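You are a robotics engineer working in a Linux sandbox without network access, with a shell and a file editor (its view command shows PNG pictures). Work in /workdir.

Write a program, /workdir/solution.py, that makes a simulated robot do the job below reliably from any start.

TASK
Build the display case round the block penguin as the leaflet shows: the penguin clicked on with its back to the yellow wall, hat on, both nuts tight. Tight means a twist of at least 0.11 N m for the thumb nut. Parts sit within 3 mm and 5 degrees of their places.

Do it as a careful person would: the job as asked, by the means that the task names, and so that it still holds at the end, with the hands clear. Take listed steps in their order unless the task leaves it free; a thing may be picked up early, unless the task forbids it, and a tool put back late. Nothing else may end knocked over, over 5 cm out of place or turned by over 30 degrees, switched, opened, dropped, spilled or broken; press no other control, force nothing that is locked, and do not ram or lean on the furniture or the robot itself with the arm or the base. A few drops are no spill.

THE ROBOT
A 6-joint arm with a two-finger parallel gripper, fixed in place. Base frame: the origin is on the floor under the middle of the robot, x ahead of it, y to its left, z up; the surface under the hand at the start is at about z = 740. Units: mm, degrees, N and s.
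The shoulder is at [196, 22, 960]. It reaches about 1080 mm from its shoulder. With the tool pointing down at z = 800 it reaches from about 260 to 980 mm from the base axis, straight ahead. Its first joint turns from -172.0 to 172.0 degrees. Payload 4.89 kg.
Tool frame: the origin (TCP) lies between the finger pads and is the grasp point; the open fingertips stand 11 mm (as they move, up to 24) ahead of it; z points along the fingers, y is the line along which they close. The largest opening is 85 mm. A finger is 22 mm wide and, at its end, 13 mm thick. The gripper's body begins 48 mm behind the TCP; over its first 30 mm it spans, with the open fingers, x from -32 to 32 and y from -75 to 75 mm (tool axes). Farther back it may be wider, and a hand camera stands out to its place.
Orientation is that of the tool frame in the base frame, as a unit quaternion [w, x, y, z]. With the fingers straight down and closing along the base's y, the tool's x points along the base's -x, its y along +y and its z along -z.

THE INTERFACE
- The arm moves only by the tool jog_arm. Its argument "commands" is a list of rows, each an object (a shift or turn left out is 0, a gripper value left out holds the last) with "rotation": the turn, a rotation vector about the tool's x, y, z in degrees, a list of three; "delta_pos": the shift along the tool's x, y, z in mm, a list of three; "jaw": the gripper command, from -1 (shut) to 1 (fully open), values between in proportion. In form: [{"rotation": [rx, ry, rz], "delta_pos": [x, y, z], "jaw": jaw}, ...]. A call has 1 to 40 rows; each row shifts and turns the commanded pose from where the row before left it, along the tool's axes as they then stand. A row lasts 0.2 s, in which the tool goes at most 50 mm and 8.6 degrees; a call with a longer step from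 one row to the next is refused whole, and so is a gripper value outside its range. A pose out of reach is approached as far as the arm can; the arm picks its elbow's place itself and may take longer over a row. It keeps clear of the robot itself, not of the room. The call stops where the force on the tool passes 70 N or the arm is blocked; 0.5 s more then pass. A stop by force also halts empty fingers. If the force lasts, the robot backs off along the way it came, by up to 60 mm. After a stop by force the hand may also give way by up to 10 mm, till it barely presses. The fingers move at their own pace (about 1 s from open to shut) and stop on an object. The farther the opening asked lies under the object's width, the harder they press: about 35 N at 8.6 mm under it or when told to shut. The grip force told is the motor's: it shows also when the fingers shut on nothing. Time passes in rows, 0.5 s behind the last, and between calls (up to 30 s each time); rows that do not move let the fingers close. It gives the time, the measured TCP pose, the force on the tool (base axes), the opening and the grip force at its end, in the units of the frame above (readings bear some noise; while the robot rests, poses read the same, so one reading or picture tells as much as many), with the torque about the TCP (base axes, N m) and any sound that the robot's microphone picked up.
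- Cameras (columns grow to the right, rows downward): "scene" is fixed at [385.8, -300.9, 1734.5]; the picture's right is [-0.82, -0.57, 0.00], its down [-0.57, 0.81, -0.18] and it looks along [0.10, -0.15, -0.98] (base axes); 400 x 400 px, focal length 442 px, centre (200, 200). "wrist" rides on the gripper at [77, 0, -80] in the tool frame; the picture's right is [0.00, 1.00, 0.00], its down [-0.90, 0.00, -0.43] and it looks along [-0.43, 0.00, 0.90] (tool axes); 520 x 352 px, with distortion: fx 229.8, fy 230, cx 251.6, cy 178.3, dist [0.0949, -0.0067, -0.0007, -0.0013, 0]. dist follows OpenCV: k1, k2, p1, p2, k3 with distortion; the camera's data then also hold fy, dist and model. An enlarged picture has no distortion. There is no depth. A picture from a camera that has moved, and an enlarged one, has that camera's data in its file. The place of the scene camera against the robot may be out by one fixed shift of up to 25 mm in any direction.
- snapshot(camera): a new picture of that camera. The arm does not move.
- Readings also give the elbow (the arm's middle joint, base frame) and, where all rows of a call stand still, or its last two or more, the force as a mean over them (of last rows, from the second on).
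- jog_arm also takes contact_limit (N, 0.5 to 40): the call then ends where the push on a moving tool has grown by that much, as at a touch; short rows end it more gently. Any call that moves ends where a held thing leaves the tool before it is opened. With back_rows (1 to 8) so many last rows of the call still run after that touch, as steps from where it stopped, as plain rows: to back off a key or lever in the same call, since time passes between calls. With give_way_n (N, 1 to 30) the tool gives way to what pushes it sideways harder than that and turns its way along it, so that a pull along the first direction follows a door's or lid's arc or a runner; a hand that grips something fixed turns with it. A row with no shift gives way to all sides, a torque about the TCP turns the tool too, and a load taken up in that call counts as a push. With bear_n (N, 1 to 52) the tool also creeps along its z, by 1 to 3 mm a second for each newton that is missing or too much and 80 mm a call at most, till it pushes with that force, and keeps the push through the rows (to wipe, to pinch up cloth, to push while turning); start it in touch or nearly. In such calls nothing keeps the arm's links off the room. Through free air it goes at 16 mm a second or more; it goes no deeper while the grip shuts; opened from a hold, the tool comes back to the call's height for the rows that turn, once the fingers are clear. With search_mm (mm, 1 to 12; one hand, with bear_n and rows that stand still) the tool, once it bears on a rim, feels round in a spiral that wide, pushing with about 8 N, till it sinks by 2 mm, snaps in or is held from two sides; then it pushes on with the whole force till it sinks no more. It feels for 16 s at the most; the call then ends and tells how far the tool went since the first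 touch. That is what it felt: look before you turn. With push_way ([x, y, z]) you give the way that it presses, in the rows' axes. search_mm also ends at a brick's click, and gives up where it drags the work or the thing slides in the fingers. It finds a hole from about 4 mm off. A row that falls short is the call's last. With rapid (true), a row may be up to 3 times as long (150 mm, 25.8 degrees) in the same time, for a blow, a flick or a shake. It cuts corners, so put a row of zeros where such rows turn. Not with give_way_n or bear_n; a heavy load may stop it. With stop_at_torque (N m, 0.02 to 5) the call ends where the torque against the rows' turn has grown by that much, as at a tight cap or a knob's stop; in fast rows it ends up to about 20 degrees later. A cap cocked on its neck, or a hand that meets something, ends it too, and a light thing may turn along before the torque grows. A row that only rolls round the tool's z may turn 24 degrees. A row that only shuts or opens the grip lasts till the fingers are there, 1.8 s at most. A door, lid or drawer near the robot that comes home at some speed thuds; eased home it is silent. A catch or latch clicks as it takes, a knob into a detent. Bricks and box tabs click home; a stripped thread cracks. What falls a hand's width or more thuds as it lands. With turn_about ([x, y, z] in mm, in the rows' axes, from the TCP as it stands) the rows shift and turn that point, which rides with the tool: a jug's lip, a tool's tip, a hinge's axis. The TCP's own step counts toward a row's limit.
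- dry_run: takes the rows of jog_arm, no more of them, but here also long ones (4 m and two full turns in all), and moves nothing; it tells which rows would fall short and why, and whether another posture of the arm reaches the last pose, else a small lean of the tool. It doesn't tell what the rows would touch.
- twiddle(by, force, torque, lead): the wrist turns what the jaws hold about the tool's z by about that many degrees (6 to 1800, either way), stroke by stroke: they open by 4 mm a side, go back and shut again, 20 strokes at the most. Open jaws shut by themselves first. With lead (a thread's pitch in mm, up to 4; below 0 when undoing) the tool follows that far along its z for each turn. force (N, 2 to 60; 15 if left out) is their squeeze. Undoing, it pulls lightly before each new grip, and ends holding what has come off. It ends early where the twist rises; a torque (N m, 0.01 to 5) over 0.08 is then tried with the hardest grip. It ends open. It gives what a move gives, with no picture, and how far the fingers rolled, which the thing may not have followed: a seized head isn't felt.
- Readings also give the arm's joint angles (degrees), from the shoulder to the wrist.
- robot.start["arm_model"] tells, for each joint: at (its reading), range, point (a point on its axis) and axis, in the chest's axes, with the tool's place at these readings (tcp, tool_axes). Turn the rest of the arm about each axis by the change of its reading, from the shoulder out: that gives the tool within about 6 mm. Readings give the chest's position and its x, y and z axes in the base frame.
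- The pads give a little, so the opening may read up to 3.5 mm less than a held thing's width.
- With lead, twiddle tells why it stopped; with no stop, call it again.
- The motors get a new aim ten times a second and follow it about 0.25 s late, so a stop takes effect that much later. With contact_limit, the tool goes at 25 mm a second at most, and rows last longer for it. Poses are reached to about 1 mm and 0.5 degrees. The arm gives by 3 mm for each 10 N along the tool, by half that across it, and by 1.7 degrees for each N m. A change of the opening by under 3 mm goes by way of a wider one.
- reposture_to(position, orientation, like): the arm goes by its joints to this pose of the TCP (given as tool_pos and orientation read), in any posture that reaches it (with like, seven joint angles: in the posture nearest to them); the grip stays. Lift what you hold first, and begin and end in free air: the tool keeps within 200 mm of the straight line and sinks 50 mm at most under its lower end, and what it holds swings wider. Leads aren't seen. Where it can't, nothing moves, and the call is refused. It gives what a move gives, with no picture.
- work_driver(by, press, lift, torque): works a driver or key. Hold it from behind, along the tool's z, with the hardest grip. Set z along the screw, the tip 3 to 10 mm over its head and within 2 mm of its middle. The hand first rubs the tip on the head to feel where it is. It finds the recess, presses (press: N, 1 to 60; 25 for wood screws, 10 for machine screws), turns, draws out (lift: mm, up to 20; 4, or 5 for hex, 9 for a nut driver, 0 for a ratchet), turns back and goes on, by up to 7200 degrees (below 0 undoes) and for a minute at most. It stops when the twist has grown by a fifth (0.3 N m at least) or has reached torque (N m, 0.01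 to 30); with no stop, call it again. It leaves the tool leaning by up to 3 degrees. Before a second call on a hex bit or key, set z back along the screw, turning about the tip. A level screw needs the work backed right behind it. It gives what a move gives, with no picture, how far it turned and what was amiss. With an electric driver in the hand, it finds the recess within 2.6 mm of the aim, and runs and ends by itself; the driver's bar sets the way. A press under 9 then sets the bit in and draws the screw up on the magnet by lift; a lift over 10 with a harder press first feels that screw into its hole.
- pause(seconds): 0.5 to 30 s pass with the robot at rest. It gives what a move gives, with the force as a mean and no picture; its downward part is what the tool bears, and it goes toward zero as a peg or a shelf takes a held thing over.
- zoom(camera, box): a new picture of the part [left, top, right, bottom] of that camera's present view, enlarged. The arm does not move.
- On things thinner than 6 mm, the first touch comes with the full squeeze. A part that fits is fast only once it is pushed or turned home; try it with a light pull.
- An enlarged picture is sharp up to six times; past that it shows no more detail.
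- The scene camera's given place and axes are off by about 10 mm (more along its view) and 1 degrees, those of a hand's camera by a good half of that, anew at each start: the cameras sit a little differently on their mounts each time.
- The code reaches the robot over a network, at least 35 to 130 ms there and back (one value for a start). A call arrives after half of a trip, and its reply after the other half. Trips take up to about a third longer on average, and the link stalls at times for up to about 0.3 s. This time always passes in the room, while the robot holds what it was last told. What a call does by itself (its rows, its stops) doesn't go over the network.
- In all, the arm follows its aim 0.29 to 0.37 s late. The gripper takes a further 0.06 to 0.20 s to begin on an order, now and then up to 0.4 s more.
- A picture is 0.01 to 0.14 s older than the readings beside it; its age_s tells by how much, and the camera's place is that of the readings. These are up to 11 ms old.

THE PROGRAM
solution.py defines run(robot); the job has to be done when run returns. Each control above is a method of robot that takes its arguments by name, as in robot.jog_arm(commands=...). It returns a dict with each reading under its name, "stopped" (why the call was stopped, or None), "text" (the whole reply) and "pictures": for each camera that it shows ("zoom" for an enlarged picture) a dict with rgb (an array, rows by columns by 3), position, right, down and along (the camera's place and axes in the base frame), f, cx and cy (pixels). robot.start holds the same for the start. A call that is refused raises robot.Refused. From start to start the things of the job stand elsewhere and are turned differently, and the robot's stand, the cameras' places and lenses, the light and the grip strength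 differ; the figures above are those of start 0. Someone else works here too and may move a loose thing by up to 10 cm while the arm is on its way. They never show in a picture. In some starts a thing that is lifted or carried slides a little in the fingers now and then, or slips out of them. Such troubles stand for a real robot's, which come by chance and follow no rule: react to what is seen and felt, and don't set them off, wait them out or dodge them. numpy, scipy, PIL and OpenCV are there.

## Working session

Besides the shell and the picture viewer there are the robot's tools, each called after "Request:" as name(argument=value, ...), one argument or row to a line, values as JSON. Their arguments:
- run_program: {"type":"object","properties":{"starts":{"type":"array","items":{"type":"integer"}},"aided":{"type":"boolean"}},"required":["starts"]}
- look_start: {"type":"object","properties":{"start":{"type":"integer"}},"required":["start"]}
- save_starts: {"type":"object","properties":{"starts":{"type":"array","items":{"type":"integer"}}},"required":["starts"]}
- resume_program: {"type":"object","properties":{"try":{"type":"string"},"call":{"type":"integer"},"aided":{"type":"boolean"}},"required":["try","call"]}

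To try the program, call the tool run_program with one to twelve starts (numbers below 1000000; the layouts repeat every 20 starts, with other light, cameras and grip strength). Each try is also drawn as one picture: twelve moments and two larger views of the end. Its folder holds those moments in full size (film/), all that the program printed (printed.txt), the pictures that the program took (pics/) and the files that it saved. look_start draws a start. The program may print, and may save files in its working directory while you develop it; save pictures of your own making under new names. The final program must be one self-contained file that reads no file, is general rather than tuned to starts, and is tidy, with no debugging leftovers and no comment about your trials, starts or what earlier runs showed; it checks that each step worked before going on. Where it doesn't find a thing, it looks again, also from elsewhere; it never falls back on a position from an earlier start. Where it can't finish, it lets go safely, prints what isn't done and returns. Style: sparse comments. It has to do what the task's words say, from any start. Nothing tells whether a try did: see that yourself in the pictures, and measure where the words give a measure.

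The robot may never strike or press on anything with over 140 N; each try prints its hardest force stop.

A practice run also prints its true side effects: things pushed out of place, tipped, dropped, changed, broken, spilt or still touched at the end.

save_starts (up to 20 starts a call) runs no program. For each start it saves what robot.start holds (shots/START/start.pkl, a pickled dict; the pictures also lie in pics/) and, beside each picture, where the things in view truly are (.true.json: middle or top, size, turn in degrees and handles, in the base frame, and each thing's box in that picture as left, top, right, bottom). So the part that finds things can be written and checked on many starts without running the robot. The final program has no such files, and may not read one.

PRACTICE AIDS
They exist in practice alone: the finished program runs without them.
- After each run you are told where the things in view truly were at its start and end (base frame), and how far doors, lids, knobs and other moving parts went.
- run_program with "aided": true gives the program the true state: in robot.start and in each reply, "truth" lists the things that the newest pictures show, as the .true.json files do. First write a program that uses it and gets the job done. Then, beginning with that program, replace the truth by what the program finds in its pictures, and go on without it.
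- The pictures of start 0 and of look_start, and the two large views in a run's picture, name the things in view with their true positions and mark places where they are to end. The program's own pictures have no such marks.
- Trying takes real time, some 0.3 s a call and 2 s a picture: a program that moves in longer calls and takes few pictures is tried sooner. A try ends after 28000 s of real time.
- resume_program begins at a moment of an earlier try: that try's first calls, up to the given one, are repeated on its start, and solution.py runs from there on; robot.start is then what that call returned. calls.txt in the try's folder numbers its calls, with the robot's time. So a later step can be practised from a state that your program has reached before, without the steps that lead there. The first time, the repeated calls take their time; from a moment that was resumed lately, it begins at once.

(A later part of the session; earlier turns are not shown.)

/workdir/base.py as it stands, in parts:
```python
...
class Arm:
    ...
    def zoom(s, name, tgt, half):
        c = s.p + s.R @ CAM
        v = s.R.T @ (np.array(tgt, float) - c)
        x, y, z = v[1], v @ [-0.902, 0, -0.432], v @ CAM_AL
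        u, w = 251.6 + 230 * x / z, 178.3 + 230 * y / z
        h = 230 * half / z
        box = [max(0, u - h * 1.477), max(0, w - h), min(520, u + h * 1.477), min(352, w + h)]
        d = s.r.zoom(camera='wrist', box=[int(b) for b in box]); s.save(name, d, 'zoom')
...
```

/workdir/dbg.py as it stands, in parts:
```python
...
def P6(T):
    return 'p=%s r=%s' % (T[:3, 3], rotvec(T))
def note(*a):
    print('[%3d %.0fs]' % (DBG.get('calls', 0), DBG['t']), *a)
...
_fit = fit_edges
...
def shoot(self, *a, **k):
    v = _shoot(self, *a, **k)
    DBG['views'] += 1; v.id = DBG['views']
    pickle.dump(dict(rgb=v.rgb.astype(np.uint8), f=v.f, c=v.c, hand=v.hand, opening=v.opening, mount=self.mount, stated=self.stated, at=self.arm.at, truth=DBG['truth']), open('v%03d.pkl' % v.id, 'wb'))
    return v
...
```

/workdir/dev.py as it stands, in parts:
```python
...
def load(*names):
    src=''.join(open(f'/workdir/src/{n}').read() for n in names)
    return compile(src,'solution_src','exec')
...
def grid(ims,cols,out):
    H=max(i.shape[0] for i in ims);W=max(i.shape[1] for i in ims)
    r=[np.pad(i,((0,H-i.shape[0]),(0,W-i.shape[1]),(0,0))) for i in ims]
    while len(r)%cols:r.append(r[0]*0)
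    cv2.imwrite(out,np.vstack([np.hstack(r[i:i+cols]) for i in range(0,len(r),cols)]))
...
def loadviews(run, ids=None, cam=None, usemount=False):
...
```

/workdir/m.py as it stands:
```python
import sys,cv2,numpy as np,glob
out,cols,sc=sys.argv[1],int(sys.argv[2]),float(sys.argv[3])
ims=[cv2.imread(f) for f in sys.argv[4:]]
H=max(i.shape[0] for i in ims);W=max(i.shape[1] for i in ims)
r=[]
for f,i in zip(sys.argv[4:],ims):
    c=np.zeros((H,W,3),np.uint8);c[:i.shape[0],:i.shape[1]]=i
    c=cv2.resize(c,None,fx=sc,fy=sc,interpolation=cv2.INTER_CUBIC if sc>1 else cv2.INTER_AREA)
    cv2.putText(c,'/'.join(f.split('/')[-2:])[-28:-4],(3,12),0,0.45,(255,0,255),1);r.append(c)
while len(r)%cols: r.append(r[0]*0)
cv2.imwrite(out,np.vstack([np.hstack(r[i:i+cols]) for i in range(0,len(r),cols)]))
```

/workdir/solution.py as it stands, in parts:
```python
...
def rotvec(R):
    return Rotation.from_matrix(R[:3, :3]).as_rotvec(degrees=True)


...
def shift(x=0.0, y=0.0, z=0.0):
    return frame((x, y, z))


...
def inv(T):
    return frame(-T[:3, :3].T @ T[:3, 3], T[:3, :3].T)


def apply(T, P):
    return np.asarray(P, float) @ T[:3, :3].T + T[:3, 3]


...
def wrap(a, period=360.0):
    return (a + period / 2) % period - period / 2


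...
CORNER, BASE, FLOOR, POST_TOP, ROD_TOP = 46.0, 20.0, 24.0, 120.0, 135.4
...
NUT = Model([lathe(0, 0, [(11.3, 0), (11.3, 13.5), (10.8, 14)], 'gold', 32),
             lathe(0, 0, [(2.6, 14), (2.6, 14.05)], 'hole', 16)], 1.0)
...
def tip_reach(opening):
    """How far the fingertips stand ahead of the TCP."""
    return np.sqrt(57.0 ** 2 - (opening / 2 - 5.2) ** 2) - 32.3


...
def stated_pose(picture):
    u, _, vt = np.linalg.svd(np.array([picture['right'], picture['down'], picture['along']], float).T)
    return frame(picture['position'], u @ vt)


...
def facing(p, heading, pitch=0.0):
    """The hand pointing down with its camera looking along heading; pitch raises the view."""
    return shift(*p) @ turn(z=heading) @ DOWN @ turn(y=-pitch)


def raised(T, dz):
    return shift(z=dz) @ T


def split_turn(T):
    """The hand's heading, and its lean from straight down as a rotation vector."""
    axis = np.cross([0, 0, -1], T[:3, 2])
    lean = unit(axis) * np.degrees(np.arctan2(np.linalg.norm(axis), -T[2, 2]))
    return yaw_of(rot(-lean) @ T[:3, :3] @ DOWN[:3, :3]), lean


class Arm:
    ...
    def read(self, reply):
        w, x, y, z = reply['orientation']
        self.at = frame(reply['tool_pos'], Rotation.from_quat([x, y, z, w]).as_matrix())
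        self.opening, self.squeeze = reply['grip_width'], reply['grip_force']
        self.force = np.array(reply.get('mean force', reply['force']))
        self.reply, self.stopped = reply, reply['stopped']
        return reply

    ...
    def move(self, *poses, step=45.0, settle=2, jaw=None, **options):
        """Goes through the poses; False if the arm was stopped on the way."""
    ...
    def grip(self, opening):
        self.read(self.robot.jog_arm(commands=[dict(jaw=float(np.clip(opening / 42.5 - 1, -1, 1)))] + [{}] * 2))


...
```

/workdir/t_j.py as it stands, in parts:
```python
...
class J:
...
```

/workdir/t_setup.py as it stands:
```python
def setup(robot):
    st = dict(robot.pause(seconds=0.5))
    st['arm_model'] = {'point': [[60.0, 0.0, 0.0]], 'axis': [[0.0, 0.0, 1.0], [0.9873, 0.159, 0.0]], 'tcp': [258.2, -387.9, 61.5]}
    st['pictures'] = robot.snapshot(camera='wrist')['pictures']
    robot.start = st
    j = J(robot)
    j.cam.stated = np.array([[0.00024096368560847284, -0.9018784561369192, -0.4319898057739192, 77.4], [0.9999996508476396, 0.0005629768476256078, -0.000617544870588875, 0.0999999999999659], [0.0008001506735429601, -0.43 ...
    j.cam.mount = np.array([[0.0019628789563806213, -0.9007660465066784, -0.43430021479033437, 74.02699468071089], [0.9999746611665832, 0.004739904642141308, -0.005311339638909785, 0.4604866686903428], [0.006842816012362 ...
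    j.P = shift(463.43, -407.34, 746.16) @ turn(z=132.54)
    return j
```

```bash
cd /workdir; python - <<'E'
exec(open('dev.py').read())
vs=loadviews('011_start0',usemount=True)
grid([v.rgb[:,:,::-1].astype(np.uint8) for v in vs[:6]+vs[7:13]],3,'v/m1.png')
for v in vs: print(v.f, (inv(v.at)@v.hand)[:3,3], rotvec(inv(v.at)@v.hand))
E
cat > t6.py <<'E'
def run(robot):
    j = J(robot); a = j.arm
    print('start', P6(j.cam.stated))
    rng = np.random.default_rng(0)
    def rep(tag):
        r = robot.zoom(camera='wrist', box=[200, 100, 320, 200])
        print(tag, a.at[:3, 3], P6(inv(a.at) @ stated_pose(r['pictures']['zoom']) @ inv(j.cam.stated)), [k for k in r if k != 'pictures'], r['pictures']['zoom']['age_s'])
    a.read(robot.pause(seconds=1)); rep('rest')
    for k in range(5):
        a.move(facing([450, -400, 1000] + rng.uniform(-80, 80, 3), rng.uniform(-120, 20), rng.uniform(-20, 10)), settle=1); rep('moved')
        for i in range(2):
            a.read(robot.pause(seconds=.5)); rep('pause')
E
cat src/{a_geom,b_models,c_fit,e_arm}.py t_j.py t6.py dbg.py > solution.py
```

```text
1379.8 [-0.14  0.04 -0.25] [-0.07 -0.05 -0.11]
1378.6 [-0.14  0.04 -0.25] [-0.07 -0.05 -0.11]
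1378.6 [-0.14  0.05 -0.25] [-0.07 -0.05 -0.11]
1407.5 [-0.14  0.05 -0.25] [-0.07 -0.05 -0.11]
1394.8 [-0.14  0.04 -0.25] [-0.07 -0.05 -0.11]
777.4 [-0.14  0.04 -0.25] [-0.07 -0.05 -0.11]
777.4 [-0.14  0.04 -0.25] [-0.07 -0.05 -0.11]
1379.8 [-0.07  0.1  -0.14] [-0.12 -0.04 -0.03]
1378.6 [-0.01  0.03 -0.14] [-0.12 -0.04 -0.03]
1378.6 [-0.    0.02 -0.13] [-0.11 -0.04 -0.03]
1407.5 [-0.    0.03 -0.13] [-0.12 -0.04 -0.03]
1394.8 [-0.08 -0.04 -0.13] [-0.12 -0.04 -0.03]
777.4 [-0.08 -0.04 -0.13] [-0.12 -0.04 -0.03]
777.4 [-0.08 -0.04 -0.03] [-0.12 -0.04 -0.03]
```

View /workdir/v/m1.png

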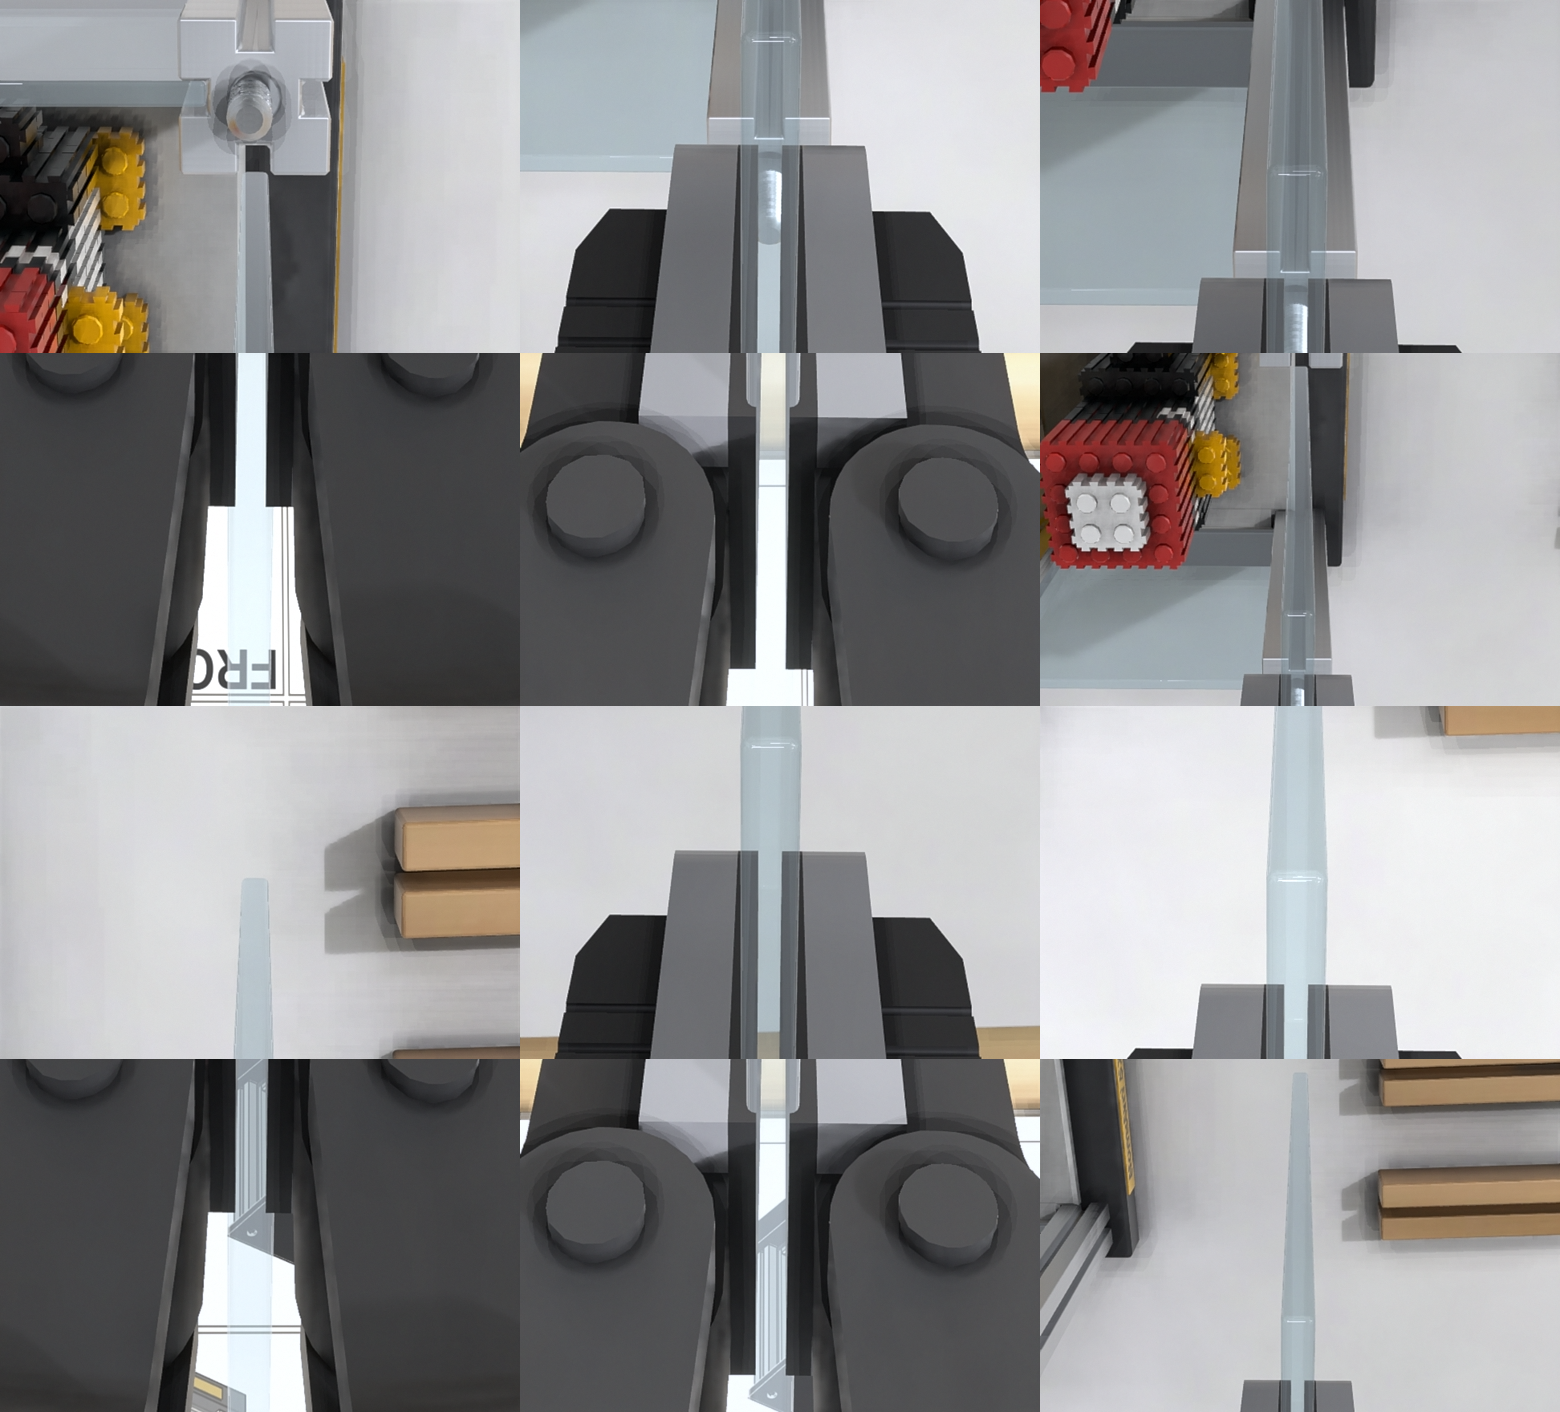

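Request:
run_program(
  starts=[19],
)

```text
start 19: the program ran to its end; ended at 28 s after 32 calls; force stops 0; side effects: none; picture: runs/012_start19/film.png
truly, at the start (base frame, mm): case plinth middle [397.0, -443.0, 815.0], turned 47.0 degrees; corner post middle [194.0, -504.0, 798.0], turned -136.0 degrees; corner post middle [143.0, -552.0, 798.0], turned -136.0 degrees; acrylic pane middle [469.0, -228.0, 797.0], turned -136.0 degrees; acrylic pane middle [507.0, -267.0, 797.0], turned -136.0 degrees; acrylic pane middle [545.0, -307.0, 797.0], turned -136.0 degrees; case lid middle [366.0, -624.0, 761.0], turned -123.0 degrees; block penguin middle [191.0, -603.0, 786.0], turned 115.0 degrees; red bobble hat middle [569.0, -453.0, 760.0], turned -82.0 degrees; thumb nut middle [244.0, -572.0, 755.0], turned -41.0 degrees; thumb nut middle [231.0, -521.0, 755.0], turned -65.0 degrees; case work board middle [400.0, -444.0, 754.0], turned -136.0 degrees; case leaflet middle [679.0, -594.0, 873.0], turned -133.0 degrees
truly, at the end (base frame, mm): case plinth middle [397.0, -443.0, 815.0], turned 47.0 degrees; corner post middle [194.0, -504.0, 798.0], turned -136.0 degrees; corner post middle [143.0, -552.0, 798.0], turned -136.0 degrees; acrylic pane middle [469.0, -228.0, 797.0], turned -136.0 degrees; acrylic pane middle [507.0, -267.0, 797.0], turned -136.0 degrees; acrylic pane middle [545.0, -307.0, 797.0], turned -136.0 degrees; case lid middle [366.0, -624.0, 761.0], turned -123.0 degrees; block penguin middle [191.0, -603.0, 786.0], turned 115.0 degrees; red bobble hat middle [569.0, -453.0, 760.0], turned -82.0 degrees; thumb nut middle [244.0, -572.0, 755.0], turned -41.0 degrees; thumb nut middle [231.0, -521.0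, 755.0], turned -65.0 degrees; case work board middle [400.0, -444.0, 754.0], turned -136.0 degrees; case leaflet middle [679.0, -594.0, 873.0], turned -133.0 degrees
use [ 516.2 -383.3 1036.3] p=[ 0.41 -0.47 -0.38] r=[-0.08 -0.04 -0.03] ['stopped', 'text', '3.57 times; it has an f, cx and cy of its own'] 0.032
[ 13 13s]     pause {'seconds': 0.5} -> - [516.3, -383.3, 1036.4] F [-0.25, -0.12, 0.0] M [-0.01, 0.03, 0.03] w 85.0 0.0 
pause [ 516.3 -383.3 1036.4] p=[ 0.49 -0.54 -0.29] r=[-0.08 -0.04 -0.03] ['stopped', 'text', '3.57 times; it has an f, cx and cy of its own'] 0.037
moved [ 501.1 -479.5 1056.7] p=[-0.7  -0.56 -0.17] r=[-0.1  -0.04  0.01] ['stopped', 'text', '3.57 times; it has an f, cx and cy of its own'] 0.041
[ 17 18s]     pause {'seconds': 0.5} -> - [501.2, -479.4, 1056.7] F [0.12, 0.13, -0.17] M [-0.02, 0.01, 0.0] w 85.0 0.1 
pause [ 501.2 -479.4 1056.7] p=[-0.76 -0.59 -0.18] r=[-0.11 -0.05 -0.02] ['stopped', 'text', '3.57 times; it has an f, cx and cy of its own'] 0.023
[ 19 19s]     pause {'seconds': 0.5} -> - [501.2, -479.4, 1056.7] F [-0.1, -0.07, 0.01] M [-0.02, -0.03, -0.03] w 85.0 0.1 
pause [ 501.2 -479.4 1056.7] p=[-0.76 -0.59 -0.18] r=[-0.11 -0.05 -0.02] ['stopped', 'text', '3.57 times; it has an f, cx and cy of its own'] 0.029
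moved [ 398.6 -341.8 1006. ] p=[-0.36 -0.59 -0.12] r=[ 0.04 -0.01  0.06] ['stopped', 'text', '3.57 times; it has an f, cx and cy of its own'] 0.034
[ 23 22s]     pause {'seconds': 0.5} -> - [398.7, -341.8, 1006.1] F [-0.29, -0.07, -0.03] M [-0.02, -0.01, 0.03] w 85.0 0.0 
pause [ 398.7 -341.8 1006.1] p=[-0.34 -0.58 -0.08] r=[ 0.01 -0.07 -0.07] ['stopped', 'text', '3.57 times; it has an f, cx and cy of its own'] 0.016
[ 25 23s]     pause {'seconds': 0.5} -> - [398.7, -341.8, 1006.1] F [-0.11, -0.31, -0.01] M [-0.01, 0.02, -0.01] w 85.0 0.2 
pause [ 398.7 -341.8 1006.1] p=[-0.34 -0.58 -0.08] r=[ 0.01 -0.07 -0.07] ['stopped', 'text', '3.57 times; it has an f, cx and cy of its own'] 0.031
moved [ 374.  -460.2 1026.7] p=[ 0.03 -0.4  -0.02] r=[ 0.04  0.03 -0.09] ['stopped', 'text', '3.57 times; it has an f, cx and cy of its own'] 0.022
[ 29 27s]     pause {'seconds': 0.5} -> - [373.8, -460.3, 1026.7] F [0.39, 0.19, -0.01] M [-0.04, 0.0, 0.04] w 85.0 0.1 
pause [ 373.8 -460.3 1026.7] p=[ 0.05 -0.25 -0.01] r=[-0.08 -0.05 -0.04] ['stopped', 'text', '3.57 times; it has an f, cx and cy of its own'] 0.018
[ 31 28s]     pause {'seconds': 0.5} -> - [373.8, -460.3, 1026.7] F [0.11, 0.08, -0.07] M [0.01, 0.01, 0.0] w 85.0 0.1 
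pause [ 373.8 -460.3 1026.7] p=[ 0.04 -0.24  0.09] r=[-0.08 -0.05 -0.05] ['stopped', 'text', '3.57 times; it has an f, cx and cy of its own'] 0.033
cpu 0.277468418
```

```bash
cd /workdir; grep -v "^\[" runs/012_start19/printed.txt | cut -c1-90; python - <<'E'
exec(open('dev.py').read())
for run in ['008_start0','008_start2','008_start17']:
    vs=loadviews(run,usemount=False)
    D=np.array([v.hand[:3,3]-v.at[:3,3] for v in vs]); print(run, D.mean(0), D.std(0))
    for v in vs: print('   ',v.at[:3,3], v.hand[:3,3]-v.at[:3,3], (inv(v.at)@v.hand)[:3,3], rotvec(inv(v.at)@v.hand))
E
```

```text
start p=[ 74.1   0.3 -71.6] r=[-19.93 -19.99  88.36]
rest [ 375.7 -397.2 1088.3] p=[ 0. -0. -0.] r=[ 0. -0.  0.] ['stopped', 'text', '3.57 time
moved [ 471.6 -436.3  926.2] p=[-0.38 -1.16 -0.23] r=[-0.01 -0.02 -0.05] ['stopped', 'text
pause [ 471.6 -436.4  926.3] p=[-0.33 -1.21 -0.23] r=[-0.02 -0.02 -0.  ] ['stopped', 'text
pause [ 471.6 -436.4  926.3] p=[-0.33 -1.21 -0.23] r=[-0.02 -0.02 -0.  ] ['stopped', 'text
moved [ 516.3 -383.2 1036.5] p=[ 0.41 -0.56 -0.29] r=[ 0.04 -0.09  0.02] ['stopped', 'text
pause [ 516.2 -383.3 1036.3] p=[ 0.41 -0.47 -0.38] r=[-0.08 -0.04 -0.03] ['stopped', 'text
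pause [ 516.3 -383.3 1036.4] p=[ 0.49 -0.54 -0.29] r=[-0.08 -0.04 -0.03] ['stopped', 'text
moved [ 501.1 -479.5 1056.7] p=[-0.7  -0.56 -0.17] r=[-0.1  -0.04  0.01] ['stopped', 'text
pause [ 501.2 -479.4 1056.7] p=[-0.76 -0.59 -0.18] r=[-0.11 -0.05 -0.02] ['stopped', 'text
pause [ 501.2 -479.4 1056.7] p=[-0.76 -0.59 -0.18] r=[-0.11 -0.05 -0.02] ['stopped', 'text
moved [ 398.6 -341.8 1006. ] p=[-0.36 -0.59 -0.12] r=[ 0.04 -0.01  0.06] ['stopped', 'text
pause [ 398.7 -341.8 1006.1] p=[-0.34 -0.58 -0.08] r=[ 0.01 -0.07 -0.07] ['stopped', 'text
pause [ 398.7 -341.8 1006.1] p=[-0.34 -0.58 -0.08] r=[ 0.01 -0.07 -0.07] ['stopped', 'text
moved [ 374.  -460.2 1026.7] p=[ 0.03 -0.4  -0.02] r=[ 0.04  0.03 -0.09] ['stopped', 'text
pause [ 373.8 -460.3 1026.7] p=[ 0.05 -0.25 -0.01] r=[-0.08 -0.05 -0.04] ['stopped', 'text
pause [ 373.8 -460.3 1026.7] p=[ 0.04 -0.24  0.09] r=[-0.08 -0.05 -0.05] ['stopped', 'text
cpu 0.277468418
008_start0 [-0.37  0.12 -0.04] [0.42 0.43 0.28]
    [ 484.6 -411.   937.5] [-0.46  0.22 -0.37] [-0.5  -0.13  0.37] [-0.1   0.22  0.07]
    [ 428.7 -400.4  925.9] [-1.14  0.16 -0.43] [-1.23  0.07 -0.1 ] [-0.09  0.17 -0.05]
    [ 507.3 -492.1  934.8] [-1.01 -0.38  0.  ] [-0.87 -0.51 -0.4 ] [-0.15  0.1   0.01]
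    [ 371.9 -374.2  934.5] [-0.96 -0.53 -0.32] [-1.07 -0.37 -0.14] [-0.14  0.09 -0.11]
    [ 520.  -341.8  943.4] [-0.29  0.2  -0.26] [ 0.05 -0.35  0.26] [-0.25  0.15  0.03]
    [ 458.6 -394.4  925.1] [-0.39 -0.34  0.26] [-0.2  -0.48 -0.26] [-0.23  0.05  0.03]
    [ 388.9 -343.1  935.3] [-0.51  0.62  0.27] [ 0.61  0.13 -0.58] [-0.05 -0.05 -0.04]
    [ 493.5 -434.4  925.9] [ 0.11 -0.31 -0.22] [-0.35 -0.16  0.06] [-0.11  0.07 -0.02]
    [ 508.9 -314.7  947. ] [-0.09  0.03  0.37] [ 0.09 -0.04 -0.37] [-0.16  0.02 -0.04]
    [ 376.8 -464.   946.8] [-0.04 -0.08  0.24] [-0.03 -0.09 -0.24] [-0.14  0.04 -0.03]
    [ 400.6 -428.6 1027.8] [0.14 0.37 0.37] [-0.26  0.31 -0.37] [-0.01 -0.03  0.02]
    [ 484.5 -382.   925.3] [ 0.28  1.09 -0.22] [-1.    0.5  -0.22] [0.09 0.15 0.1 ]
    [ 405.3 -471.3  943.7] [-0.46  0.12 -0.18] [0.27 0.43 0.1 ] [ 0.06  0.06 -0.12]
    [ 463.5 -424.8  928. ] [-0.33  0.53 -0.03] [-0.55  0.29  0.03] [0.12 0.09 0.01]
008_start2 [-0.12 -0.54  0.01] [0.47 0.57 0.22]
    [ 521.9 -398.   938.6] [-0.59 -0.73  0.08] [-0.48  0.8  -0.08] [-0.01  0.01  0.02]
    [ 465.4 -389.6  926. ] [-1.03 -0.94 -0.39] [-0.96  1.07 -0.02] [-0.05  0.   -0.02]
    [ 548.3 -476.7  934.1] [-0.08 -1.58 -0.09] [-1.21  0.91 -0.46] [0.05 0.06 0.04]
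    [ 407.5 -366.4  936.7] [-0.28 -1.51 -0.28] [-1.36  0.71 -0.32] [0.04 0.05 0.03]
    [ 553.9 -326.4  945.2] [ 0.47 -0.79 -0.06] [-0.29  0.86  0.16] [-0.07  0.   -0.02]
    [ 495.7 -380.8  926.2] [ 0.11 -0.62  0.25] [-0.61 -0.13 -0.25] [-0.01  0.06 -0.01]
    [ 423.8 -332.5  936.4] [-0.29 -0.11  0.01] [ 0.14 -0.26 -0.07] [0.07 0.03 0.04]
    [ 532.8 -418.2  926.3] [ 0.72 -0.72 -0.29] [-1.03 -0.12 -0.22] [-0.03  0.02  0.02]
    [ 543.3 -298.2  947.6] [ 0.37 -0.44  0.16] [-0.56 -0.12 -0.16] [ 0.02  0.03 -0.  ]
    [ 418.6 -454.7  948.1] [ 0.25 -0.1   0.22] [-0.26  0.07 -0.22] [ 0.02  0.06 -0.02]
    [ 438.9 -416.6 1027.7] [-0.28 -0.21  0.18] [ 0.33 -0.09 -0.18] [0.03 0.03 0.01]
    [ 520.6 -365.5  927.4] [ 0.1   0.74 -0.05] [-0.61  0.38 -0.23] [-0.05  0.   -0.03]
    [ 446.7 -461.2  944.8] [-0.69 -0.2   0.4 ] [ 0.41  0.42 -0.57] [ 0.03 -0.03  0.04]
    [ 502.  -410.4  930.8] [-0.46 -0.35  0.04] [ 0.29  0.5  -0.04] [0.   0.04 0.05]
008_start17 [ 0.35 -0.04  0.18] [0.45 0.49 0.23]
    [ 552.8 -341.7  938.2] [ 1.07 -0.15  0.58] [ 1.08  0.1  -0.59] [ 0.02 -0.06  0.  ]
    [ 496.5 -338.1  926.8] [ 0.4  -0.16  0.27] [ 0.48  0.14 -0.07] [ 0.02 -0.    0.05]
    [ 588.8 -417.5  934.9] [ 0.45 -0.46  0.09] [-0.09  0.63 -0.14] [ 0.   -0.06  0.08]
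    [ 436.5 -319.4  935.8] [ 0.38 -0.03  0.18] [ 0.24  0.34 -0.09] [-0.01 -0.04  0.09]
    [ 577.4 -266.8  943.7] [1.27 1.09 0.2 ] [ 1.44  0.49 -0.73] [-0.   -0.06  0.01]
    [ 524.8 -326.8  926.2] [0.33 0.46 0.19] [ 0.26  0.51 -0.19] [ 0.1   0.01 -0.07]
    [ 448.6 -287.3  935.6] [-0.62  0.55 -0.3 ] [ 0.87  0.12 -0.07] [-0.01 -0.04 -0.1 ]
    [ 566.2 -362.3  925.3] [ 0.59 -0.45  0.29] [-0.52 -0.06 -0.61] [-0.02 -0.01 -0.02]
    [ 561.3 -240.3  946.4] [0.16 0.06 0.27] [-0.1   0.14 -0.27] [0.03 0.01 0.01]
    [ 455.7 -408.4  946.8] [0.01 0.09 0.35] [ 0.04  0.09 -0.35] [ 0.05 -0.05  0.  ]
    [ 472.6 -371.1 1028.9] [ 0.02 -0.15  0.  ] [ 0.05 -0.15  0.  ] [-0.06 -0.01  0.08]
    [ 548.7 -310.5  927.6] [0.39 0.15 0.33] [-0.17 -0.25 -0.44] [-0.01 -0.01  0.04]
    [ 483.5 -413.2  944. ] [-0.03 -0.8  -0.3 ] [ 0.75 -0.4   0.05] [-0.13  0.04  0.07]
    [ 534.1 -357.5  929.3] [ 0.43 -0.76  0.32] [ 0.84 -0.26 -0.32] [-0.08 -0.04  0.02]
```

```bash
cd /workdir; cat > t7.py <<'E'
def run(robot):
    j = setup(robot); a = j.arm
    a.move(raised(a.aim, -6), settle=2); a.grip(0)
    def tq():
        return np.mean([robot.r.pause(seconds=.5)['torque'][2] for _ in range(5)])
    print('TQ0', tq())
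    h0 = split_turn(a.at)[0]
    for k in range(45):
        r = a.read(robot.r.jog_arm(commands=[dict(rotation=[0, 0, 1.0 if k < 12 else 3.0])]))
        print('TQ', k, round(wrap(h0 - split_turn(a.at)[0]), 1), round(tq(), 3), r.get('heard'), r['stopped'], a.opening)
        if k in (0, 11, 25, 44): j.cam.shoot(apply(j.P, [[CORNER, -CORNER, 135]]), 15)
E
cat src/{a_geom,b_models,c_fit,e_arm}.py t_j.py t_setup.py t7.py dbg.py > solution.py
```

```text
(no output)
```

Request:
resume_program(
  try="009_start0",
  call=165,
)

```text
start 0: the program ran to its end; ended at 735 s after 283 calls; force stops 0; side effects: none; picture: runs/013_start0/film.png
truly, at the start (base frame, mm): case plinth middle [463.0, -407.0, 815.0], turned 133.0 degrees; corner post middle [296.0, -499.0, 798.0], turned -135.0 degrees; corner post middle [246.0, -548.0, 798.0], turned -135.0 degrees; acrylic pane middle [567.0, -218.0, 797.0], turned -135.0 degrees; acrylic pane middle [606.0, -257.0, 797.0], turned -135.0 degrees; acrylic pane middle [644.0, -296.0, 797.0], turned -135.0 degrees; case lid middle [361.0, -682.0, 761.0], turned -147.0 degrees; block penguin middle [386.0, -505.0, 786.0], turned -123.0 degrees; red bobble hat middle [589.0, -480.0, 760.0], turned 12.0 degrees; thumb nut middle [370.0, -326.0, 747.0], turned 141.0 degrees; thumb nut middle [337.0, -440.0, 755.0], turned -36.0 degrees; case work board middle [501.0, -436.0, 754.0], turned -135.0 degrees
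truly, at the end (base frame, mm): case plinth middle [464.0, -407.0, 815.0], turned 134.0 degrees; corner post middle [530.0, -409.0, 818.0], turned -137.0 degrees; corner post middle [466.0, -342.0, 818.0], turned -136.0 degrees; acrylic pane middle [433.0, -374.0, 817.0], turned 44.0 degrees; acrylic pane middle [498.0, -375.0, 817.0], turned 134.0 degrees; case lid middle [464.0, -406.0, 881.0], turned -136.0 degrees; block penguin middle [467.0, -404.0, 811.0], turned 133.0 degrees; thumb nut middle [529.0, -409.0, 880.0], turned -39.0 degrees; case work board middle [501.0, -436.0, 754.0], turned -135.0 degrees; case leaflet middle [748.0, -634.0, 873.0], turned -136.0 degrees
[  1 453s]     pause {'seconds': 0.5} -> - [495.3, -324.9, 899.4] F [0.09, 0.26, -0.12] M [0.0, 0.01, -0.02] w 0.1 27.9 
TQ0 0.004
TQ 0 1.1 -0.0 None None 0.1
TQ 1 2.0 0.01 None None 0.1
TQ 2 3.1 0.002 None None 0.1
TQ 3 4.1 0.006 None None 0.1
TQ 4 5.2 -0.002 None None 0.1
TQ 5 6.2 -0.008 None None 0.1
TQ 6 7.1 0.01 None None 0.1
TQ 7 8.0 0.01 None None 0.1
TQ 8 9.0 0.006 None None 0.1
TQ 9 10.1 0.016 None None 0.1
TQ 10 11.0 -0.002 None None 0.1
TQ 11 12.0 0.004 None None 0.1
TQ 12 14.8 -0.012 None None 0.1
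TQ 13 17.8 -0.014 None None 0.1
TQ 14 21.1 -0.006 None None 0.1
TQ 15 24.3 0.014 None None 0.1
TQ 16 26.8 -0.012 None None 0.1
TQ 17 30.0 0.006 None None 0.1
TQ 18 33.1 0.004 None None 0.1
TQ 19 35.9 0.01 None None 0.1
TQ 20 39.0 0.006 None None 0.1
TQ 21 41.9 0.004 None None 0.1
TQ 22 44.9 0.012 None None 0.1
TQ 23 48.1 -0.008 None None 0.1
TQ 24 51.1 -0.014 None None 0.1
TQ 25 53.9 0.002 None None 0.1
TQ 26 57.1 -0.002 None None 0.1
TQ 27 59.8 0.004 None None 0.1
TQ 28 63.0 0.002 None None 0.1
TQ 29 65.9 -0.006 None None 0.1
TQ 30 69.2 0.002 None None 0.1
TQ 31 71.9 0.002 None None 0.1
TQ 32 75.0 -0.018 None None 0.1
TQ 33 78.1 -0.008 None None 0.1
TQ 34 81.2 0.018 None None 0.1
TQ 35 83.7 0.004 None None 0.1
TQ 36 87.0 0.008 None None 0.1
TQ 37 89.7 -0.006 None None 0.1
TQ 38 92.8 -0.012 None None 0.1
TQ 39 95.9 -0.002 None None 0.1
TQ 40 99.0 0.004 None None 0.1
TQ 41 101.9 -0.01 None None 0.1
TQ 42 105.0 -0.01 None None 0.1
TQ 43 108.1 0.002 None None 0.1
TQ 44 110.8 0.014 None None 0.1
cpu 0.40315163399999987
```

View /workdir/runs/013_start0/film.png

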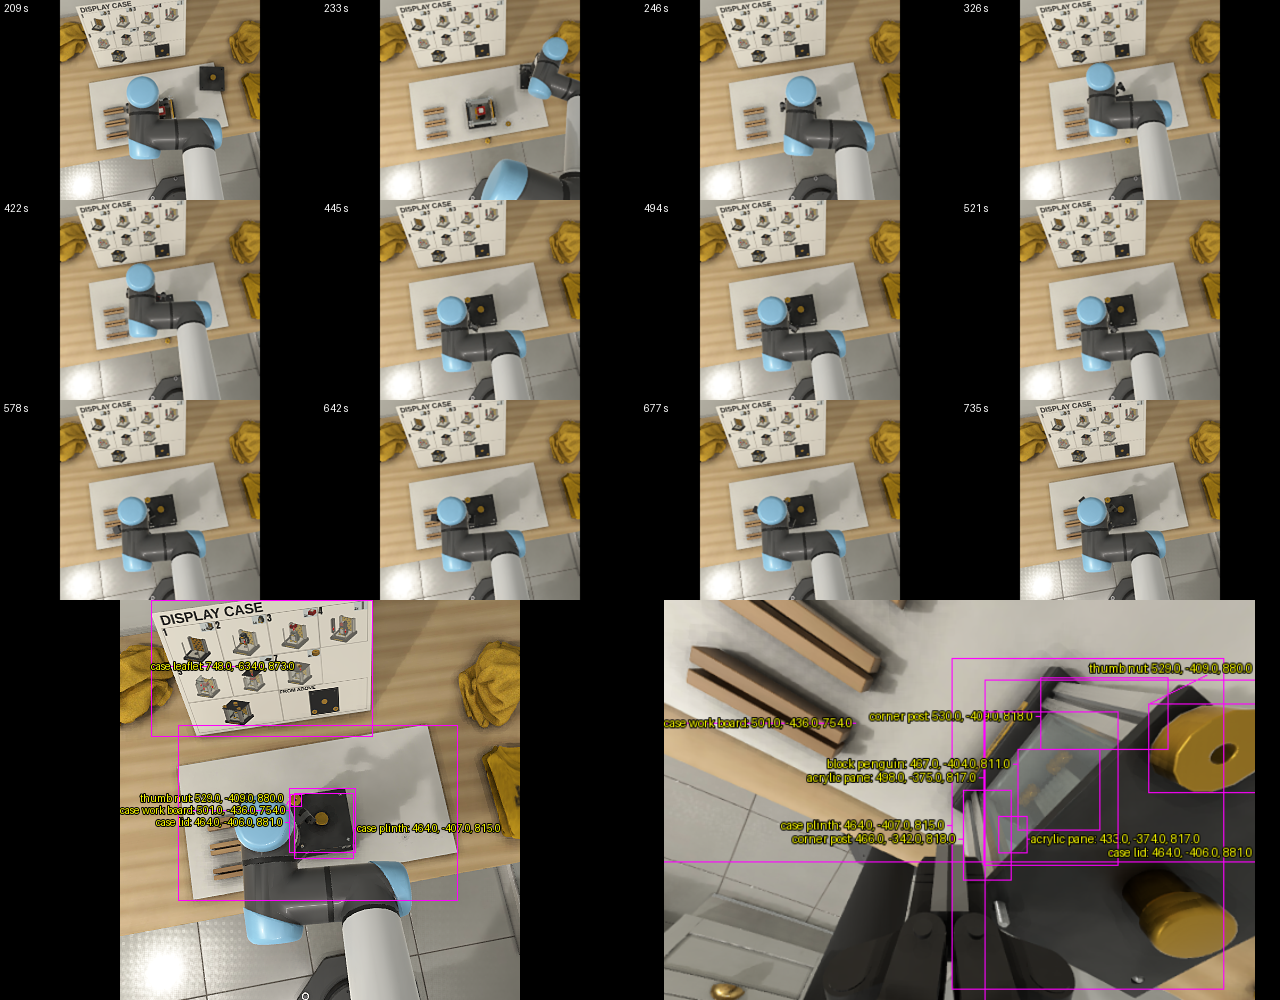

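```bash
cd /workdir; sed -n '136,168p' runs/013_start0/calls.txt | tr '\n' ';'; echo; sed -n '136,168p' runs/009_start0/calls.txt | tr '\n' ';'
```

```text
136 258.8 s jog_arm;137 258.9 s zoom;138 260.3 s jog_arm;139 262.1 s jog_arm;140 326.1 s twiddle;141 326.1 s zoom;142 388.6 s twiddle;143 388.6 s zoom;144 422.1 s twiddle;145 422.1 s zoom;146 423.4 s jog_arm;147 425.2 s jog_arm;148 426.9 s jog_arm;149 426.9 s zoom;150 430.5 s jog_arm;151 430.6 s zoom;152 432.9 s jog_arm;153 434.8 s jog_arm;154 436.4 s jog_arm;155 436.5 s zoom;156 439.5 s jog_arm;157 439.5 s zoom;158 441.0 s jog_arm;159 445.2 s jog_arm;160 447.4 s twiddle;161 447.4 s zoom;162 449.6 s twiddle;163 449.6 s zoom;164 451.8 s twiddle;165 451.8 s zoom;166 452.9 s pause;167 452.9 s snapshot;168 454.2 s jog_arm;
136 259.4 s jog_arm;137 259.4 s zoom;138 260.8 s jog_arm;139 262.3 s jog_arm;140 324.7 s twiddle;141 324.9 s zoom;142 385.8 s twiddle;143 385.8 s zoom;144 430.5 s twiddle;145 430.5 s zoom;146 431.8 s jog_arm;147 433.1 s jog_arm;148 434.7 s jog_arm;149 434.8 s zoom;150 438.5 s jog_arm;151 438.6 s zoom;152 441.0 s jog_arm;153 442.8 s jog_arm;154 444.5 s jog_arm;155 444.5 s zoom;156 447.5 s jog_arm;157 447.6 s zoom;158 449.0 s jog_arm;159 451.5 s jog_arm;160 515.1 s twiddle;161 515.2 s zoom;162 576.6 s twiddle;163 576.7 s zoom;164 612.0 s twiddle;165 612.1 s zoom;166 613.3 s jog_arm;167 615.2 s jog_arm;168 616.9 s jog_arm;
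```

```bash
cd /workdir; cat > t7.py <<'E'
def run(robot):
    j = setup(robot); a = j.arm
    seat = j.P @ shift(-CORNER, -CORNER, 125)
    def nutz(z):
        v = j.cam.shoot(apply(raised(seat, z), NUT.corners), 8)
        fs = [_fit(NUT, raised(seat, k), [v], [1, 1, 2, 0, 0, 0], 3, ground=None) for k in (0, 3, 6, 9, 12)]
        f = max(fs, key=lambda f: f.count); note('NUT at', (inv(seat) @ f.T)[:3, 3], f.share, f.count)
        return f.T
    h = split_turn(a.at)[0]
    a.move(raised(a.aim, -6), step=1, contact_limit=4)
    T = nutz(10)
    for k in range(5):
        a.read(robot.twiddle(by=720, force=15, torque=0.15, lead=1.25)); a.aim = a.at.copy()
        T = nutz(5); done = a.stopped
        a.move(facing(apply(T, [0, 0, 4 + tip_reach(22)]), h), step=5)
        if done: break
    a.grip(0)
    def tq():
        return np.mean([robot.r.pause(seconds=.5)['torque'][2] for _ in range(4)])
    print('TQ0', tq())
    h0 = split_turn(a.at)[0]
    for k in range(40):
        r = a.read(robot.r.jog_arm(commands=[dict(rotation=[0, 0, 1.0 if k < 12 else 3.0])]))
        print('TQ', k, round(wrap(h0 - split_turn(a.at)[0]), 1), round(tq(), 3), r.get('heard'), r['stopped'], a.opening)
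        if k in (0, 11, 25, 39): j.cam.shoot(apply(seat, NUT.corners), 8)
E
cat src/{a_geom,b_models,c_fit,e_arm}.py t_j.py t_setup.py t7.py dbg.py > solution.py
```

```text
(no output)
```

Request:
resume_program(
  try="009_start0",
  call=138,
)

```text
start 0: the program ran to its end; ended at 480 s after 216 calls; force stops 0; side effects: none; picture: runs/014_start0/film.png
truly, at the start (base frame, mm): case plinth middle [463.0, -407.0, 815.0], turned 133.0 degrees; corner post middle [296.0, -499.0, 798.0], turned -135.0 degrees; corner post middle [246.0, -548.0, 798.0], turned -135.0 degrees; acrylic pane middle [567.0, -218.0, 797.0], turned -135.0 degrees; acrylic pane middle [606.0, -257.0, 797.0], turned -135.0 degrees; acrylic pane middle [644.0, -296.0, 797.0], turned -135.0 degrees; case lid middle [361.0, -682.0, 761.0], turned -147.0 degrees; block penguin middle [386.0, -505.0, 786.0], turned -123.0 degrees; red bobble hat middle [589.0, -480.0, 760.0], turned 12.0 degrees; thumb nut middle [370.0, -326.0, 747.0], turned 141.0 degrees; thumb nut middle [337.0, -440.0, 755.0], turned -36.0 degrees; case work board middle [501.0, -436.0, 754.0], turned -135.0 degrees
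truly, at the end (base frame, mm): case plinth middle [485.0, -401.0, 815.0], turned 151.0 degrees; corner post middle [548.0, -383.0, 818.0], turned -120.0 degrees; acrylic pane middle [526.0, -423.0, 817.0], turned 61.0 degrees; case lid middle [485.0, -400.0, 881.0], turned -119.0 degrees; block penguin middle [487.0, -398.0, 811.0], turned 151.0 degrees; thumb nut middle [370.0, -326.0, 747.0], turned 141.0 degrees; case work board middle [501.0, -436.0, 754.0], turned -135.0 degrees; case leaflet middle [748.0, -634.0, 873.0], turned -136.0 degrees
[  1 260s]     pause {'seconds': 0.5} -> - [346.7, -440.2, 936.7] F [0.02, -0.07, 0.09] M [0.01, 0.03, -0.02] w 0.0 25.6 
[  3 262s]     jog_arm {'contact_limit': 4} -> - [346.8, -440.4, 930.4] F [0.09, -0.1, -0.04] M [-0.03, 0.0, -0.02] w 0.0 25.5 
[  4 262s] NUT at [0. 0. 0.] 0.0 0
[  5 265s]     twiddle {'by': 720, 'force': 15, 'torque': 0.15, 'lead': 1.25} -> the jaws are shut, and hold nothing [346.8, -440.4, 930.4] F [0.15, -0.11, 0.06] M [0.0, 0.0, -0.01] w 0.0 25.6 {'fingers rolled': 0.0, 'strokes': 0}
[  6 265s] NUT at [0. 0. 0.] 0.0 0
TQ0 -0.005
TQ 0 0.8 -0.017 None None 0.0
TQ 1 2.0 0.015 None None 0.0
TQ 2 2.5 0.008 None None 0.0
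TQ 3 3.9 0.002 None None 0.0
TQ 4 5.1 0.002 None None 0.0
TQ 5 5.8 0.025 None None 0.0
TQ 6 6.9 -0.005 None None 0.0
TQ 7 8.1 0.008 None None 0.0
TQ 8 8.8 0.0 None None 0.0
TQ 9 9.9 0.015 None None 0.0
TQ 10 10.9 0.015 None None 0.0
TQ 11 11.9 -0.01 None None 0.0
TQ 12 14.9 0.002 None None 0.0
TQ 13 17.6 0.005 None None 0.0
TQ 14 21.0 -0.015 None None 0.0
TQ 15 23.8 -0.012 None None 0.0
TQ 16 26.6 0.005 None None 0.0
TQ 17 29.9 -0.0 None None 0.0
TQ 18 32.9 -0.005 None None 0.0
TQ 19 35.8 0.002 None None 0.0
TQ 20 39.0 0.0 None None 0.0
TQ 21 41.6 0.02 None None 0.0
TQ 22 44.7 -0.01 None None 0.0
TQ 23 47.9 -0.005 None None 0.0
TQ 24 51.0 -0.015 None None 0.0
TQ 25 53.6 0.005 None None 0.0
TQ 26 56.7 -0.002 None None 0.0
TQ 27 59.8 -0.018 None None 0.0
TQ 28 62.6 0.005 None None 0.0
TQ 29 66.0 -0.002 None None 0.0
TQ 30 68.8 -0.005 None None 0.0
TQ 31 71.7 -0.025 None None 0.0
TQ 32 74.9 -0.002 None None 0.0
TQ 33 77.8 0.01 None None 0.0
TQ 34 80.5 0.008 None None 0.0
TQ 35 83.8 0.012 None None 0.0
TQ 36 86.8 0.002 None None 0.0
TQ 37 89.6 -0.01 None None 0.0
TQ 38 92.8 -0.012 None None 0.0
TQ 39 95.7 0.0 None None 0.0
cpu 0.4882831460000001
```

```bash
cd /workdir; cat > truth.py <<'E'
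import json,numpy as np
def things(s):
    d={}
    out=[]
    for c in ('scene','wrist'):
        for t in json.load(open(f'/workdir/shots/{s%20}/pics/000_{c}.true.json'))['things']:
            if not any(o['name']==t['name'] and o['centre']==t['centre'] for o in out): out.append(t)
    return out
def board(s):
    T=things(s)
    posts=sorted([t['centre'][:2] for t in T if t['name']=='corner post'],key=lambda p:-p[0])
    panes=sorted([t['centre'][:2] for t in T if t['name']=='acrylic pane'],key=lambda p:p[0])
    A=np.array([(190,-100),(260,-100),(-200,-108.5),(-200,-53.5),(-200,1.5)],float);B=np.array(posts+panes)
    a,b=A-A.mean(0),B-B.mean(0)
    yaw=np.arctan2((a[:,0]*b[:,1]-a[:,1]*b[:,0]).sum(),(a*b).sum())
    R=np.array([[np.cos(yaw),-np.sin(yaw)],[np.sin(yaw),np.cos(yaw)]])
    return B.mean(0)-R@A.mean(0),np.degrees(yaw)
E
python - <<'E'
import pickle,numpy as np
from truth import *
np.set_printoptions(precision=0,suppress=True)
for s in range(20):
    p=pickle.load(open(f'/workdir/shots/{s}/start.pkl','rb'))['pictures']['scene']
    C=p['position']+p['along']*(740-p['position'][2])/p['along'][2]
    b,y=board(s);print(s,b,round(y,1),C[:2]-b,round(np.degrees(np.arctan2(C[1],C[0]))-90-y))
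E
python m.py v/m1.png 5 0.75 $(for i in $(seq 0 19); do echo shots/$i/pics/000_scene.png; done)
```

```text
0 [ 501. -436.] -135.2 [-13. -12.] 3
1 [ 554. -447.] -139.0 [-79.  -4.] 6
2 [ 539. -433.] -134.8 [-17. -50.] 2
3 [ 570. -434.] -135.4 [ 52. -81.] 6
4 [ 490. -452.] -135.2 [-75.  43.] 1
5 [ 482. -290.] -136.4 [100.  -6.] 20
6 [ 562. -506.] -137.3 [-58.  -8.] 2
7 [ 447. -342.] -136.9 [ 9. 59.] 15
8 [ 492. -435.] -137.6 [-34.  16.] 5
9 [ 514. -480.] -134.3 [-94. -80.] -9
10 [ 520. -548.] -135.0 [-80. -32.] -8
11 [ 602. -325.] -136.3 [-125.  -55.] 8
12 [ 596. -480.] -134.6 [-165.   51.] 0
13 [ 622. -448.] -136.3 [-77. -69.] 3
14 [ 449. -407.] -135.0 [-55. -18.] -2
15 [ 458. -301.] -135.6 [ -42. -100.] 2
16 [ 513. -339.] -137.3 [-183.  -51.] -2
17 [ 528. -337.] -133.0 [-16. 100.] 18
18 [ 430. -415.] -137.2 [-36. -55.] -3
19 [ 400. -444.] -136.2 [  29. -166.] -9
```

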